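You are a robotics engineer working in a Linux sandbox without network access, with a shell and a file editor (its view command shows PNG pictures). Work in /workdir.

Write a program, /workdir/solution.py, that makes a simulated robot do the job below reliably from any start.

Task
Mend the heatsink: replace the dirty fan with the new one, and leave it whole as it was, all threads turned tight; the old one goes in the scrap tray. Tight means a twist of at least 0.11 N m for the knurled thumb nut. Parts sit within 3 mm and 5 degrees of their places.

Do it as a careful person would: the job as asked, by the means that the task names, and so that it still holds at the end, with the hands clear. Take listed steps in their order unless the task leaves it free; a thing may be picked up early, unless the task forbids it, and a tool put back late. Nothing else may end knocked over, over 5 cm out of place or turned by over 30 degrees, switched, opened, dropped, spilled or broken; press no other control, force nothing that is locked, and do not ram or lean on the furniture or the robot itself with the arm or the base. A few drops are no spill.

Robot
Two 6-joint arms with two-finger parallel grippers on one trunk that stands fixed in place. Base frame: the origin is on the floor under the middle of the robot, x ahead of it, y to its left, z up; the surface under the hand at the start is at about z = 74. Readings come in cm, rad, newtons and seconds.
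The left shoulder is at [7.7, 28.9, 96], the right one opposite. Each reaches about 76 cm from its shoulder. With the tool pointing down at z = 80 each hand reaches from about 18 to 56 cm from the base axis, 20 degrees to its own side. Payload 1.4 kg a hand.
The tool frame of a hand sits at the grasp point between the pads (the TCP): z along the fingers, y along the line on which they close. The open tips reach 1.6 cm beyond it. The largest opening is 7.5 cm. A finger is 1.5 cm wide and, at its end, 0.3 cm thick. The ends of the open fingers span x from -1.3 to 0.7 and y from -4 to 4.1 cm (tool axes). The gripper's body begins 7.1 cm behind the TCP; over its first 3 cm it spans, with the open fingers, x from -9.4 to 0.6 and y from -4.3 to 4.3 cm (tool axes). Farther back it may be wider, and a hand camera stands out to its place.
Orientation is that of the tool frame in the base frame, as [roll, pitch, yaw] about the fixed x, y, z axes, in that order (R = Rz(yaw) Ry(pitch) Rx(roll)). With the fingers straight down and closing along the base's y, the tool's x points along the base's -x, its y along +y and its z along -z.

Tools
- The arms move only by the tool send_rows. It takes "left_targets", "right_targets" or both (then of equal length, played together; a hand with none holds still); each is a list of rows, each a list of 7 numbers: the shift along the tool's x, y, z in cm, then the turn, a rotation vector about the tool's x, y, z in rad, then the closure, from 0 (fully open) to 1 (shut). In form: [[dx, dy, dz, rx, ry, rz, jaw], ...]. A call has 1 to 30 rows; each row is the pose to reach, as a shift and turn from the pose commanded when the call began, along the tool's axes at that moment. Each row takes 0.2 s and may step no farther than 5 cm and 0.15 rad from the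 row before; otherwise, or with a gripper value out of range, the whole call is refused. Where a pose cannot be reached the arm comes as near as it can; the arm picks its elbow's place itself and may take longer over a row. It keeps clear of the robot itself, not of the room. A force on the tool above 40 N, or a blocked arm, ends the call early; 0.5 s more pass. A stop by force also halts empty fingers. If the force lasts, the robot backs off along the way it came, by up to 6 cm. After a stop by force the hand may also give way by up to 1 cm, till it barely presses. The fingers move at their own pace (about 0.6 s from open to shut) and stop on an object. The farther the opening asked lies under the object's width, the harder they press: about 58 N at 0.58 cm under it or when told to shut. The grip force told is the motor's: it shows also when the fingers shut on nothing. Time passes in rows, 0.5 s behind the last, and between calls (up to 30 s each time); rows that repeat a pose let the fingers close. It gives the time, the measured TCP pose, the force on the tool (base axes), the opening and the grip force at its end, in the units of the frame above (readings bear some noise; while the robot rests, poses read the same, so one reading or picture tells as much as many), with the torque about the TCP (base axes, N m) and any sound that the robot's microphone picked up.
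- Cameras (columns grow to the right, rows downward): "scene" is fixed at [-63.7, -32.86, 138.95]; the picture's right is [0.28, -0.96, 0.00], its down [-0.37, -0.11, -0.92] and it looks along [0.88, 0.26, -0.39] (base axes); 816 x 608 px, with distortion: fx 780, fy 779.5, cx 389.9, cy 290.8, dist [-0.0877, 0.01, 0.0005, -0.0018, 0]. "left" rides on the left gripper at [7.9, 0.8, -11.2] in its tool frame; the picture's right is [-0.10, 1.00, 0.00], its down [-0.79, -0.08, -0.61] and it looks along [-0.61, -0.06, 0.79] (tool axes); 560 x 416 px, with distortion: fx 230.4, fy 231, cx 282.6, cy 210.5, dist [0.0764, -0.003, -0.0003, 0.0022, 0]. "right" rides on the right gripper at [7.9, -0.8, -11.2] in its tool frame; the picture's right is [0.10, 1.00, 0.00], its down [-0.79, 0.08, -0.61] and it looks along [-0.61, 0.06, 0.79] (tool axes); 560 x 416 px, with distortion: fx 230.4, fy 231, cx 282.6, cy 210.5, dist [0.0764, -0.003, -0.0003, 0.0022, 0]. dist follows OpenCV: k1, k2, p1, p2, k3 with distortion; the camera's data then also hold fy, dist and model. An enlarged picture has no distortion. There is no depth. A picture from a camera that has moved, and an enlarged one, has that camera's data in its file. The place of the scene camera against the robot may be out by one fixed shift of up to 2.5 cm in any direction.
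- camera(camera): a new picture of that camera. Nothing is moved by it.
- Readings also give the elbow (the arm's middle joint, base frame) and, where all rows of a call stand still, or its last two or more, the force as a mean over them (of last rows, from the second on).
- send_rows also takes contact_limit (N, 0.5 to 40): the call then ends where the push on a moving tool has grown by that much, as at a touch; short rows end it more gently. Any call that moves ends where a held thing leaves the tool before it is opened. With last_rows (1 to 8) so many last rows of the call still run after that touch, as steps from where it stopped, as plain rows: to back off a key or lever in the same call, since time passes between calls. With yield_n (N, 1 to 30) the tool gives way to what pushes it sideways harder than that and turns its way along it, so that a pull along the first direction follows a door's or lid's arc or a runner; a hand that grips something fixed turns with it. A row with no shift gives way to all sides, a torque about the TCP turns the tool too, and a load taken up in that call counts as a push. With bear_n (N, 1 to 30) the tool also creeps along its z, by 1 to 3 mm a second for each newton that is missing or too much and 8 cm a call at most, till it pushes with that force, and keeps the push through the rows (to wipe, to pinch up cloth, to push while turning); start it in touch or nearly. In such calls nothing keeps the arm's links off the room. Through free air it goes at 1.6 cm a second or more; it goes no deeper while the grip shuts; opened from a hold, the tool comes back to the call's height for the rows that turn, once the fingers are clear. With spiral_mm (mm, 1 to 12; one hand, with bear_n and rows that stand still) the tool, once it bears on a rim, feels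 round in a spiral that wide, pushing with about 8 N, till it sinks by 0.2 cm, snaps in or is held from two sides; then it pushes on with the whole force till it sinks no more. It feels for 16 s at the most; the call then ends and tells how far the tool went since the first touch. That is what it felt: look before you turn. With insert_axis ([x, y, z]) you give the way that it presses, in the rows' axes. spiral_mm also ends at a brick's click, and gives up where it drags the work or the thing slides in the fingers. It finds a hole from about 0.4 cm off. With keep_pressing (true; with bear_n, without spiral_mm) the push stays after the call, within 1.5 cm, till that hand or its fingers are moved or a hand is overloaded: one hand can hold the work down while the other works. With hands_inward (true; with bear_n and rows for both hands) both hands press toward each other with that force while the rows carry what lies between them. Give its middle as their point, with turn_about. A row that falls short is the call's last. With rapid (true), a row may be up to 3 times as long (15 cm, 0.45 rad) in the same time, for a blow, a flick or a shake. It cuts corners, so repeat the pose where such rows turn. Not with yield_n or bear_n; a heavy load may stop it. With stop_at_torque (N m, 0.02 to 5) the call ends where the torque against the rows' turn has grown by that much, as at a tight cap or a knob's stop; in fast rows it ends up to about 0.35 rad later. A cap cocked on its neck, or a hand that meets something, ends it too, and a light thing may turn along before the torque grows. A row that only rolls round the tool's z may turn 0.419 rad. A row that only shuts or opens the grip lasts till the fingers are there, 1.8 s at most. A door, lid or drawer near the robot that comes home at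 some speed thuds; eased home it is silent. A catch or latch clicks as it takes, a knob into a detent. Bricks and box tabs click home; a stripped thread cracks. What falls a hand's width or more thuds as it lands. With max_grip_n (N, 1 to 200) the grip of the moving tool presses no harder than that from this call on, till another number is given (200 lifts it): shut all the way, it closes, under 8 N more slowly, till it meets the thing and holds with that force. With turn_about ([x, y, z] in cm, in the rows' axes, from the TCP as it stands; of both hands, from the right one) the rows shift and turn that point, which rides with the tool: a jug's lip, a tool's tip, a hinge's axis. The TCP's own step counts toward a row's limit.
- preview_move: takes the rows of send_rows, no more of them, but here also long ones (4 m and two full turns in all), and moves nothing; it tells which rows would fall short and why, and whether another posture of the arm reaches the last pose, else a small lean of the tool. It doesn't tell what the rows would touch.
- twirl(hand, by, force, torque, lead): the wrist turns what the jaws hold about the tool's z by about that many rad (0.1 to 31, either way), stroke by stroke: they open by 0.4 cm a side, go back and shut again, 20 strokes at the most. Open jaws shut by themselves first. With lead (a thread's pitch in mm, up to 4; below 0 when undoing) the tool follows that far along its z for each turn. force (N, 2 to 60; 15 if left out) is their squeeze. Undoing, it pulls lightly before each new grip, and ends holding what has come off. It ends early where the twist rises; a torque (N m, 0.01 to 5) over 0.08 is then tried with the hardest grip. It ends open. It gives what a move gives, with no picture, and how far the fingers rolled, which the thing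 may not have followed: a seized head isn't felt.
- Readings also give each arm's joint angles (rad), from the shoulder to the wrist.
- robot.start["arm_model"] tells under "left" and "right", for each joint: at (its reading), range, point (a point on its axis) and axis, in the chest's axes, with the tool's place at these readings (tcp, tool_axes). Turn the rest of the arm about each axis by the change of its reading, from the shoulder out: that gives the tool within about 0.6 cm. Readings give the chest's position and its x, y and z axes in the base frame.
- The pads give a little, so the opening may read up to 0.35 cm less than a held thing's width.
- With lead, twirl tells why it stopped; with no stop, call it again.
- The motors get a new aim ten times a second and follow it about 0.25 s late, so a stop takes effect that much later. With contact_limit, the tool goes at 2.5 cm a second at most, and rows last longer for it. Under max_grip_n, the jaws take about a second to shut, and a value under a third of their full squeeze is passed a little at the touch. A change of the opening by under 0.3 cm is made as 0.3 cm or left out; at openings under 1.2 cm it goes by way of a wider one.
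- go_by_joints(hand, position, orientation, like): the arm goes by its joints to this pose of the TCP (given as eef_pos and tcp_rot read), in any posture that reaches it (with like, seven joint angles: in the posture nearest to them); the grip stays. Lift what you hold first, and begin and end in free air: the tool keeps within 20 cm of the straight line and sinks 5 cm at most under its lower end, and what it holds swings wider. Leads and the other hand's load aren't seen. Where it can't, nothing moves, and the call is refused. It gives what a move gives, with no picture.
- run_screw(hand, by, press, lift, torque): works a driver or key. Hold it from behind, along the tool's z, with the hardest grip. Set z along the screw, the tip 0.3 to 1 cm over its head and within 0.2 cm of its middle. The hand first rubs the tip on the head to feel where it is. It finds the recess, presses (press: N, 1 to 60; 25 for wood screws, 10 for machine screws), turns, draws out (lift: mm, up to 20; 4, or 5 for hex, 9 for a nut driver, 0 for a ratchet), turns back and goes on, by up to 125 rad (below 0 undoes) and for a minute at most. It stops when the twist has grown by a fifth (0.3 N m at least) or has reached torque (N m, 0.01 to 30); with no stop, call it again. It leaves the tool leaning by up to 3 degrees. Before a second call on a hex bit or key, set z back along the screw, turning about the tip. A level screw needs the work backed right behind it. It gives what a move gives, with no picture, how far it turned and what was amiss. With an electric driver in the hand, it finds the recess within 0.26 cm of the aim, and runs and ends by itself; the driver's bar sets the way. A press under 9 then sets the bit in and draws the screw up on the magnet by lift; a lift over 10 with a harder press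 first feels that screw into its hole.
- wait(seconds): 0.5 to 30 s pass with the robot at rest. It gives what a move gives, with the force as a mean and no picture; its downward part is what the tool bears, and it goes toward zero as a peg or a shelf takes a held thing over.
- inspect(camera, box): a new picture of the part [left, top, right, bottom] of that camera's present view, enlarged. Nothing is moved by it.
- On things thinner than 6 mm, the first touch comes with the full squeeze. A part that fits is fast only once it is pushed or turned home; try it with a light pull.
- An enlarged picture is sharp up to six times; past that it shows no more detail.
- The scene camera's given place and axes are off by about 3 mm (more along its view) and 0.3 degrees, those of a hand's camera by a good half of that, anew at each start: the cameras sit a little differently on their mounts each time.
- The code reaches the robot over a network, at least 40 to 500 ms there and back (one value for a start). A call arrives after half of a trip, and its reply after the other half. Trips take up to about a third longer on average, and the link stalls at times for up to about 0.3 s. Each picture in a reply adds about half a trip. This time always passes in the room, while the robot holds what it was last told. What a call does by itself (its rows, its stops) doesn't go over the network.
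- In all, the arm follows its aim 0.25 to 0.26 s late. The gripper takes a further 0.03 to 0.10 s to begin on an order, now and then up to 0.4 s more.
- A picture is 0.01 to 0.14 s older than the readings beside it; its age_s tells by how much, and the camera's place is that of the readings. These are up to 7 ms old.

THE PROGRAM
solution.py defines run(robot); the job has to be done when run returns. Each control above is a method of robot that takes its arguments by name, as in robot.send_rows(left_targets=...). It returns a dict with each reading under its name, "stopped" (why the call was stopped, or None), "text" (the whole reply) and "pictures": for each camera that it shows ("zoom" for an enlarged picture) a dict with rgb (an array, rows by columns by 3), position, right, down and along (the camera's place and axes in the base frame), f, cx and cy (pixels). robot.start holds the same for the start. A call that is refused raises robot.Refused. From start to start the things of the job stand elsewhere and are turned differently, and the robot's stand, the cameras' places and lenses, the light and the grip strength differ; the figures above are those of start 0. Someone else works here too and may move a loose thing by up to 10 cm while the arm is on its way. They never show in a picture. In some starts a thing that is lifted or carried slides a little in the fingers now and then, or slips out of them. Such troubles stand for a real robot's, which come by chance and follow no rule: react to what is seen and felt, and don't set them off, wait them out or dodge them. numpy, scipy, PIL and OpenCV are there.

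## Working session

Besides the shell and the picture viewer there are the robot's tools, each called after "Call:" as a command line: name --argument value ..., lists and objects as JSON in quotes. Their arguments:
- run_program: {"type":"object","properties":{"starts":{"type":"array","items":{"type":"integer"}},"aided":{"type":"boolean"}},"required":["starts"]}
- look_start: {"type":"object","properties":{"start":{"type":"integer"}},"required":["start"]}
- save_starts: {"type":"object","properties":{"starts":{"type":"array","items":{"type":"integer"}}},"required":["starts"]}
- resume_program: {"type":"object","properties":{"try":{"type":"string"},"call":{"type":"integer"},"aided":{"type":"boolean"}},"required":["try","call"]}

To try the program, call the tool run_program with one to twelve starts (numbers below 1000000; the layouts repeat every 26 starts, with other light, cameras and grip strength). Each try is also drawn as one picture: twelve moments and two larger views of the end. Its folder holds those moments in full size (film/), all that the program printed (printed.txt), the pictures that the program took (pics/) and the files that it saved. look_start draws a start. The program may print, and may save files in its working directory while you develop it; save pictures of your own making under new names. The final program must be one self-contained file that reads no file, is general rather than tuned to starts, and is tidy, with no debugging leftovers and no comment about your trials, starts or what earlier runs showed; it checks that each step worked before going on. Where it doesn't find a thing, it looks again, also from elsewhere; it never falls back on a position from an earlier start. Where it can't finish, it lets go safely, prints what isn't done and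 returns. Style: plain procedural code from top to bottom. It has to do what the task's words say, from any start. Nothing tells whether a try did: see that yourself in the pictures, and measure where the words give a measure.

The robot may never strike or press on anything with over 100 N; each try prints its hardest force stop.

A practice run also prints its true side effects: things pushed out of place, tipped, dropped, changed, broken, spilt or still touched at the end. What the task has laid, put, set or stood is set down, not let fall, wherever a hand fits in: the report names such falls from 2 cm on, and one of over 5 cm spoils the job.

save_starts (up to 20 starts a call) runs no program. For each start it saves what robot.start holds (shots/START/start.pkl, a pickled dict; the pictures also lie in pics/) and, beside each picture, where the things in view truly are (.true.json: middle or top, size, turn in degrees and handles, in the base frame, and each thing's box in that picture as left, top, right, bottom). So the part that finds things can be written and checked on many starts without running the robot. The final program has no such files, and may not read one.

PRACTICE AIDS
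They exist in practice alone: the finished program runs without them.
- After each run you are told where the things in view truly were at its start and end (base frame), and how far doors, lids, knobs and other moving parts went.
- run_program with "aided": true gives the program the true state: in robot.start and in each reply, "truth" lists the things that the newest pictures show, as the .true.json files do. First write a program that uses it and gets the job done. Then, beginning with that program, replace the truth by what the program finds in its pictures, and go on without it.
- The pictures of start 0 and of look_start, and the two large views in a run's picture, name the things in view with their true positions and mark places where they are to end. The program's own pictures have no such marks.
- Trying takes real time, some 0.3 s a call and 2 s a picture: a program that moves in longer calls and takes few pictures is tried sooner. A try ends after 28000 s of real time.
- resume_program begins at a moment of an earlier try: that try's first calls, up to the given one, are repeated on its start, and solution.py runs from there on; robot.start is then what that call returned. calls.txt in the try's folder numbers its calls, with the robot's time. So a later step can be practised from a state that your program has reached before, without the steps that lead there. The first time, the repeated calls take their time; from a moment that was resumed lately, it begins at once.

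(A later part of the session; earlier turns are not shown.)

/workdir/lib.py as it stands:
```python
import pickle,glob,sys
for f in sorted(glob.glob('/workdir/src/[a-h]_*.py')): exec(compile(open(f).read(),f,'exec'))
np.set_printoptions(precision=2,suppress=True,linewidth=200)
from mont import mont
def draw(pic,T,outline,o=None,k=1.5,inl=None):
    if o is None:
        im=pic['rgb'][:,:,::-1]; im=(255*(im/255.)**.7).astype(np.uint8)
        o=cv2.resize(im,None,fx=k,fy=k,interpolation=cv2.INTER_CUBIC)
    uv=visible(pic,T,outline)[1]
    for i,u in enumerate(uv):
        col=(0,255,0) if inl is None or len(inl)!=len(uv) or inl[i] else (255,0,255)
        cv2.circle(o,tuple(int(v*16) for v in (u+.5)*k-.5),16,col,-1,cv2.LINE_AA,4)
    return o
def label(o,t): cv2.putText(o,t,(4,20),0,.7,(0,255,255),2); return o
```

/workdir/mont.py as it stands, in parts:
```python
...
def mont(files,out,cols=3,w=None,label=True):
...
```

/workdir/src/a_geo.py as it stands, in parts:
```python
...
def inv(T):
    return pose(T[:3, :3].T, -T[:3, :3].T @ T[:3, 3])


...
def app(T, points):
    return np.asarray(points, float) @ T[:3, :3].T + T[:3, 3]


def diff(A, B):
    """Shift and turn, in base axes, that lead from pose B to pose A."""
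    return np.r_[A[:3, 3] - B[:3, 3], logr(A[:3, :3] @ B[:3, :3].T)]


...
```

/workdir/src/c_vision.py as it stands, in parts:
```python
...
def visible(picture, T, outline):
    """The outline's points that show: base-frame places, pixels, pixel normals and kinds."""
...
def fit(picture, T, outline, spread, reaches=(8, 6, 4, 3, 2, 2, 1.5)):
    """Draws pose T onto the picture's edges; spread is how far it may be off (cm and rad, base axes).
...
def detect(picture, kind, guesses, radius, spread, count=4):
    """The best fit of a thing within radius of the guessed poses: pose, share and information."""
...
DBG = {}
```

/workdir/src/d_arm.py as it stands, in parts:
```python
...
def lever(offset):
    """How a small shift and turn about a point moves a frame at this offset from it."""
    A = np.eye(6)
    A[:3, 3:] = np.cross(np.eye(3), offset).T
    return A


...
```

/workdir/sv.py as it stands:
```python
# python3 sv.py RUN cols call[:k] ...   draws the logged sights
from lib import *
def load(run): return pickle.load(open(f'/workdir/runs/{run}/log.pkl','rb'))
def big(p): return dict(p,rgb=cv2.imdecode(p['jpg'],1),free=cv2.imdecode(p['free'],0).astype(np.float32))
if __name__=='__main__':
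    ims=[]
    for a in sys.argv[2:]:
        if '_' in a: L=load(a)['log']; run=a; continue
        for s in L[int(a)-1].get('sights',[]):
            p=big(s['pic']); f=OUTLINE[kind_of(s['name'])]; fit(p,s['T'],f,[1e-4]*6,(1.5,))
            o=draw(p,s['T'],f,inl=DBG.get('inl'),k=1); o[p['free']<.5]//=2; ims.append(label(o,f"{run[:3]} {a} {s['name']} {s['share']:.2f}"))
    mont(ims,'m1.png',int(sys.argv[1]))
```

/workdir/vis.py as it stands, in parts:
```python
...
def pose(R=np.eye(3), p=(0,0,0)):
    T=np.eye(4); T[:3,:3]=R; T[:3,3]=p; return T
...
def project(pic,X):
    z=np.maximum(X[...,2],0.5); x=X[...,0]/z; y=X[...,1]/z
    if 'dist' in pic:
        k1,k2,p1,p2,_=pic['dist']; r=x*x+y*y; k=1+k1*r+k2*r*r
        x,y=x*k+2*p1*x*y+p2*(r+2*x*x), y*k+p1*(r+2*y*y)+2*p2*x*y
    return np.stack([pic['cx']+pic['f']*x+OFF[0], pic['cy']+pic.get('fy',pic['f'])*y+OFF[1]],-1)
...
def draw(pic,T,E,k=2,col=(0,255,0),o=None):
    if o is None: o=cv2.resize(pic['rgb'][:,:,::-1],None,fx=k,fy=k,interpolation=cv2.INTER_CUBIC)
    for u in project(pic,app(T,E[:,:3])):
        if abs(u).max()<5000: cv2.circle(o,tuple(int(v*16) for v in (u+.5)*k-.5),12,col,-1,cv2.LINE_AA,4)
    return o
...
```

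View /workdir/m1.png

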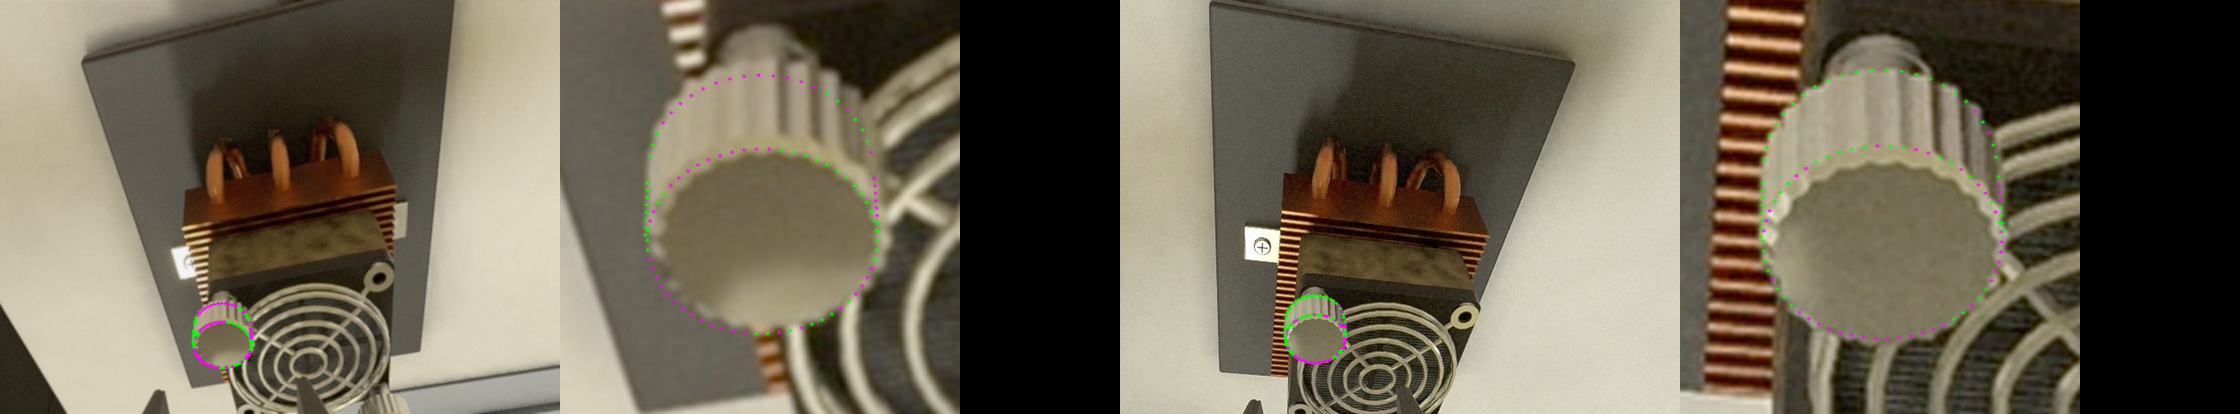

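```bash
cd /workdir; python3 - <<'E'
from sv import *
ims=[]
for run,i in (('020_start3',25),('020_start1',26)):
    for s in load(run)['log'][i-1].get('sights',[]):
        p=big(s['pic']); H=s['expected']@inv(pose(p=(2.5,2.5,9.15)))
        T,sh,I=fit(p,H,sink_outline,(1,1,1,.03,.03,.05)); print('plate',sh,diff(T,H)*[10,10,10,57,57,57]); ims.append(draw(p,T,sink_outline,inl=DBG['inl'],k=1.6))
        C=np.linalg.inv(I)*.3**2; A=lever(H[:3,:3]@[2.5,2.5,10]); print(' sd at nut',np.sqrt(np.diag(A@C@A.T))*[10,10,10,57,57,57])
        r=((DBG['q']-project(p,visible(p,T,sink_outline)[0]))*DBG['n']).sum(1) if len(DBG['q'])==len(visible(p,T,sink_outline)[0]) else 0; print(np.round(r[::4],1))
        g=T@pose(p=(0,0,9)); U,sh,_=detect(p,'guard',[g],.5,(.3,.3,.05,.003,.003,.05)); print('guard',sh,diff(U,g)*[10,10,10,57,57,57]); draw(p,g,guard_outline,ims[-1],k=1.6)
mont(ims,'m1.png',2)
E
```

```text
plate 0.9913793103448276 [-0.04 -0.01  0.02 -0.16 -0.07  0.01]
 sd at nut [0.31 0.32 0.13 0.18 0.16 0.02]
[ 0.  -0.1  0.   0.  -0.   0.   0.  -0.1 -0.  -0.   0.   0.   0.  -0.   0.   0.   0.  -0.1 -0.  -0.  -0.1  0.  -0.   0.1  0.1  0.1 -0.  -0.   0.1]
guard 0.7063492063492064 [ 0.68  0.76  0.28 -0.01  0.16  0.12]
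plate 1.0 [-0.03 -0.05 -0.08 -0.3  -0.15  0.04]
 sd at nut [0.13 0.26 0.14 0.16 0.06 0.02]
[ 0.1  0.1  0.1 -0.   0.  -0.2 -0.  -0.1 -0.2  0.  -0.1 -0.  -0.1 -0.  -0.2  0.1  0.1 -0.1  0.   0.2  0.2  0.   0.   0.  -0.  -0.  -0.1 -0.2 -0.1  0.   0.   0.1  0.1  0. ]
guard 0.7920792079207921 [ 1.37  0.54  0.35 -0.04  0.11  0.26]
```

View /workdir/m1.png

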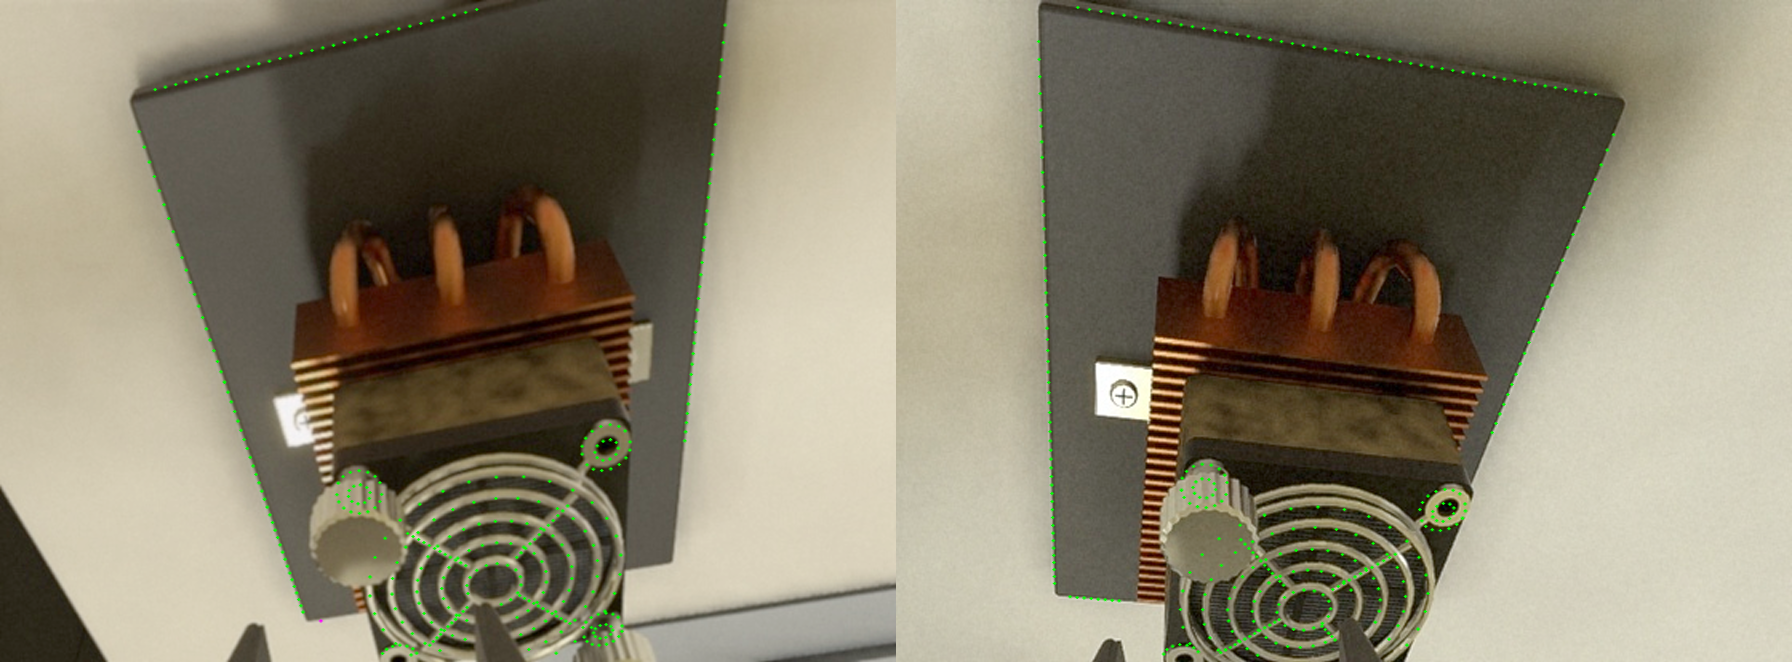

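```bash
cd /workdir; python3 - <<'E'
from sv import *
ims=[]
for run,i in (('020_start3',25),('020_start1',26)):
    for s in load(run)['log'][i-1].get('sights',[]):
        p=big(s['pic']); H=s['expected']@inv(pose(p=(2.5,2.5,9.15)))
        T,sh,I=fit(p,H,sink_outline,(1,1,1,.03,.03,.05)); eye=app(inv(T),p['camera'][:3,3]); print(eye)
        o=draw(p,T,sink_outline,k=8)
        for c in ((8,-6.5),(8,6.5),(-8,6.5),(-8,-6.5)):
            u=project(p,app(T,(*c,.7)))*8
            if 0<u[0]<4480 and 0<u[1]<3300: ims.append(cv2.getRectSubPix(o,(460,400),(float(u[0]),float(u[1]))))
mont(ims,'m1.png',4)
E
```

```text
[12.78  0.6  24.36]
[12.59  3.76 23.97]
```

View /workdir/m1.png

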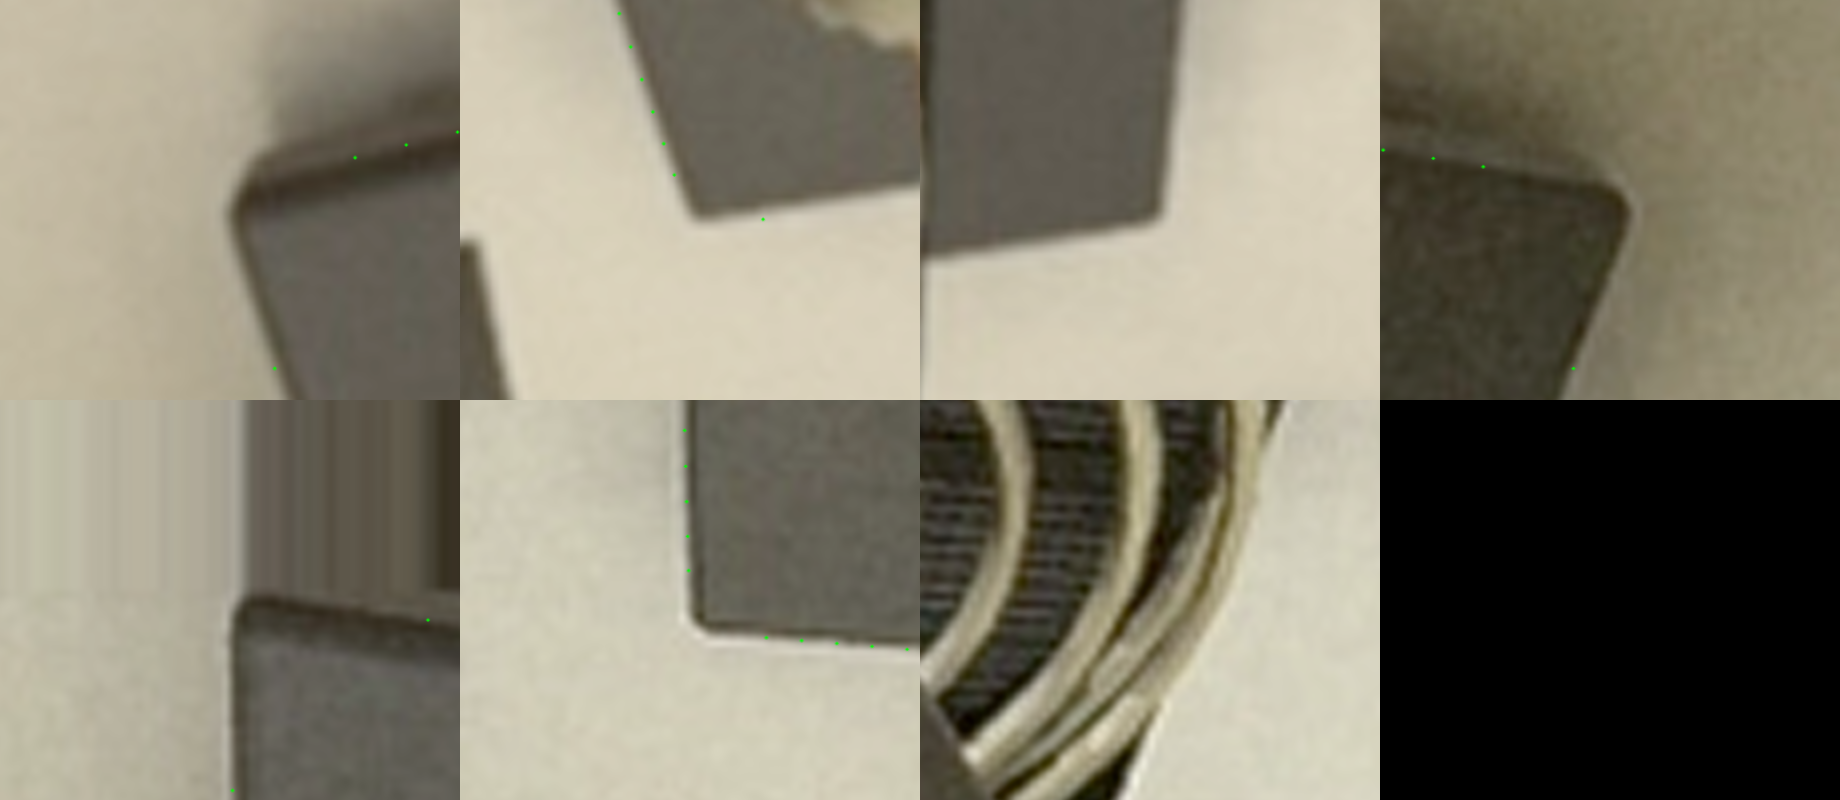

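```bash
cd /workdir; ls; wc -l src/*; cat mk.sh; cat src/a_geo.py src/b_models.py
```

```text
G.pkl
ba1.pkl
det1.py
fits.pkl
geo0.py
geo1.py
geo2.py
geo3.py
geo4.py
geo5.py
lib.py
m1.png
m2.png
mk.sh
mont.py
old
pics
runs
shots
solution.py
src
start0
sv.py
views.pkl
vis.py
   83 src/a_geo.py
  115 src/b_models.py
  157 src/c_vision.py
  274 src/d_arm.py
  197 src/e_look.py
  194 src/f_parts.py
  174 src/g_nuts.py
   56 src/h_job.py
   53 src/z_dev.py
 1303 total
cat src/[a-h]_*.py src/z_dev.py > solution.py; python3 -c "import solution"
"""Replaces the dirty fan of a heatsink. Lengths are in cm; poses are 4 x 4 matrices."""
import cv2
import numpy as np
from scipy.spatial.transform import Rotation

rad = np.radians
TABLE = 74.0
HANDS = ('left', 'right')


# ---------------------------------------------------------------- poses

def pose(R=np.eye(3), p=(0, 0, 0)):
    T = np.eye(4)
    T[:3, :3], T[:3, 3] = R, p
    return T


def inv(T):
    return pose(T[:3, :3].T, -T[:3, :3].T @ T[:3, 3])


def rotv(v):
    return cv2.Rodrigues(np.array(v, float))[0]


def logr(R):
    return Rotation.from_matrix(R).as_rotvec()


def rz(degrees):
    return rotv([0, 0, rad(degrees)])


def spin(degrees):
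    return pose(rz(degrees))


def app(T, points):
    return np.asarray(points, float) @ T[:3, :3].T + T[:3, 3]


def diff(A, B):
    """Shift and turn, in base axes, that lead from pose B to pose A."""
    return np.r_[A[:3, 3] - B[:3, 3], logr(A[:3, :3] @ B[:3, :3].T)]


def shift(T, step):
    return pose(rotv(step[3:]) @ T[:3, :3], T[:3, 3] + step[:3])


def up(T, z):
    return pose(T[:3, :3], T[:3, 3] + [0, 0, z])


def norm(v):
    return float(np.linalg.norm(v))


def unit(v):
    return v / (np.linalg.norm(v, axis=-1, keepdims=True) + 1e-12)


def wrap(degrees, period=360):
    return (degrees + period / 2) % period - period / 2


def yaw_of(T):
    return np.degrees(np.arctan2(T[1, 0], T[0, 0]))


def lean_of(T):
    return np.degrees(np.arccos(np.clip(T[2, 2], -1, 1)))


def rigid(axes, place):
    u, _, v = np.linalg.svd(np.array(axes).T)
    return pose(u @ v, place)


def corners(a, b, high, low=0):
    return np.array([(x, y, z) for x in (-a, a) for y in (-b, b) for z in (low, high)], float)


# ---------------------------------------------------------------- outlines of the things
# An outline has one row per edge point: place, direction of the edge, outward direction, and
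# polarity (1: brighter outside, -1: darker outside, 0: either) and, for a wire, its radius.
# It depends on the eye's place.

G = dict(ra=4.5, rb=9., rh=.3, ta=6.5, tb=6., th=3.5, tl=.3, hub=1.125, hubz=2.437)


def line(a, b, outward, polarity, n, wire=0):
    a, b = np.array(a, float), np.array(b, float)
    places = a + (b - a) * (np.arange(n)[:, None] + 0.5) / n
    return np.c_[places, np.tile(np.r_[unit(b - a), outward, polarity, wire], (n, 1))]


def circle(centre, radius, polarity, n, wire=0):
    a = (np.arange(n) + 0.5) * 2 * np.pi / n
    c, s = np.cos(a), np.sin(a)
    outward = np.c_[c, s, 0 * a]
    return np.c_[centre + radius * outward, -s, c, 0 * a, outward, np.tile((polarity, wire), (n, 1))]


def rod(eye, core, radius):
    """Both flanks of a round rod that runs along the given core."""
    side = unit(np.cross(core[:, 3:6], eye - core[:, :3]))
    return np.vstack([np.c_[core[:, :3] + s * radius * side, core[:, 3:6], s * side, core[:, 9:]]
                      for s in (-1, 1)])


def block(eye, a, b, low, high, polarity, n):
    """The level edges that bound a box against its background."""
    edges = []
    for x, y in ((1, 0), (-1, 0), (0, 1), (0, -1)):
        outward, along = np.array([x, y, 0]), np.array([y, x, 0]) * (np.array([a, b, 0]) - 0.4)
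        middle = outward * [a, b, 0]
        middle = middle + [0, 0, low if (eye - middle) @ outward > 0 else high]
        edges.append(line(middle - along, middle + along, outward, polarity, n))
    return np.vstack(edges)


def holes(height, radius, polarity, n, wire=0):
    return [circle((x, y, height), radius, polarity, n, wire) for x in (-2.5, 2.5) for y in (-2.5, 2.5)]


def facing(eye, edges):
    return ((eye - edges[:, :3]) * edges[:, 6:9]).sum(1) > 0


def sink_outline(eye):
    """The edges of the base plate that the fins, the pipes and the stack leave in view."""
    edges = block(eye, 7.993, 6.491, 0.394, 1.0, 1, 50)
    for a, b, high in ((4.2, 4.0, 6.0), (6.0, 2.8, 4.5), (3.5, 3.5, 11.3)):
        near, far = ((np.array(c) - edges[:, :3]) / (eye - edges[:, :3] + 1e-9) for c in ((-a, -b, 1), (a, b, high)))
        edges = edges[np.maximum(near, far).min(1) < np.maximum(np.minimum(near, far).max(1), 0)]
    return edges


def rest_outline(eye):
    return block(eye, G['ra'], G['rb'], 0.1, G['rh'], 1, 30)


def tray_outline(eye):
    return block(eye, G['ta'], G['tb'], G['tl'], G['th'], 1, 30)


def fan_outline(eye):
    return np.vstack([block(eye, 3, 3, 0, 2.51, 0, 20), circle((0, 0, 2.51), 2.84, 0, 60),
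                      circle((0, 0, G['hubz']), G['hub'], -1, 24), *holes(2.51, 0.225, 1, 12)])


def filter_outline(eye):
    bars = [line(rz(a) @ (0.3, 0.1 * s, 0.62), rz(a) @ (2.5, 0.1 * s, 0.62), rz(a) @ (0, s, 0), 1, 6)
            for a in (0, 90, 180, 270) for s in (-1, 1)]
    return np.vstack([block(eye, 3, 3, 0, 0.71, 1, 24), circle((0, 0, 0.62), 2.683, -1, 48),
                      *bars, *holes(0.71, 0.225, 1, 8)])


def guard_outline(eye):
    rings = [circle((0, 0, 0.735), radius, 0, n, 0.077)
             for radius, n in ((0.597, 16), (1.147, 24), (1.697, 32), (2.247, 32), (2.738, 32))]
    spokes = [line((0.5 * x, 0.5 * y, 0.59), (1.7 * x, 1.7 * y, 0.59), (x, -y, 0), 0, 12, 0.077)
              for x in (-1, 1) for y in (-1, 1)]
    eyelets = np.vstack(holes(0.168, 0.46, 0, 16))
    eyelets[facing(eye, eyelets), 2] = 0.02
    return np.vstack([*rings, *spokes, eyelets, *holes(0.168, 0.227, 0, 10)])


def nut_outline(eye):
    under = circle((0, 0, 1.033), 0.884, 0, 50)
    flanks = rod(eye, line((0, 0, 1.1), (0, 0, 1.85), (0, 0, 0), 0, 8), 0.897)
    return np.vstack([circle((0, 0, 1.95), 0.879, 0, 60), under[facing(eye, under)], flanks])


FINGER = np.array([[-4.005, 0.118, -2.648], [-1.639, -0.029, 0.071], [-0.369, -0.059, 1.304],
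                   [0.616, -0.031, 1.401], [0.776, 0.115, 1.49], [0.771, 0.644, -1.435], [0.788, 1.99, -4.686]])


def finger_outline(opening):
    edges = []
    for s in (-1, 1):
        P = (FINGER + [0, opening / 2, 0]) * [1, s, 1]
        for a, side, n in ((0, -1, 16), (1, -1, 10), (2, -1, 8), (4, 1, 16), (5, 1, 20)):
            trim = (P[a + 1] - P[a]) * 0.06
            edges.append(line(P[a] + trim, P[a + 1] - trim, (0, side * s, 0), 1, n))
    return np.vstack(edges)


OUTLINE = {'sink': sink_outline, 'rest': rest_outline, 'tray': tray_outline, 'new fan': fan_outline,
           'dirty fan': fan_outline, 'filter': filter_outline, 'guard': guard_outline, 'nut': nut_outline}
SIZE = {'sink': (8, 6.5, 1), 'rest': (4.5, 9, 1.2), 'tray': (6.5, 6, 3.5), 'new fan': (3, 3, 2.5),
        'dirty fan': (3, 3, 2.5), 'filter': (3, 3, 0.7), 'guard': (3, 3, 0.8), 'nut': (0.9, 0.9, 2)}
TURNS = {'sink': 180, 'rest': 180, 'tray': 180, 'new fan': 90, 'dirty fan': 90, 'filter': 90, 'guard': 90, 'nut': 1}
# Where a thing shows its colour (half sides and height), and the bounds of its blue-to-red ratio.
TINT = {'sink': (7.3, 5.8, 1, 0.55, 1.7), 'rest': (3.5, 6, 0.3, 0.8, 1.7), 'tray': (3, 3, 1.5, 0, 0.45),
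        'new fan': (2.2, 2.2, 2.5, 1.5, 99), 'dirty fan': (2.2, 2.2, 2.5, 0, 1.1)}
```

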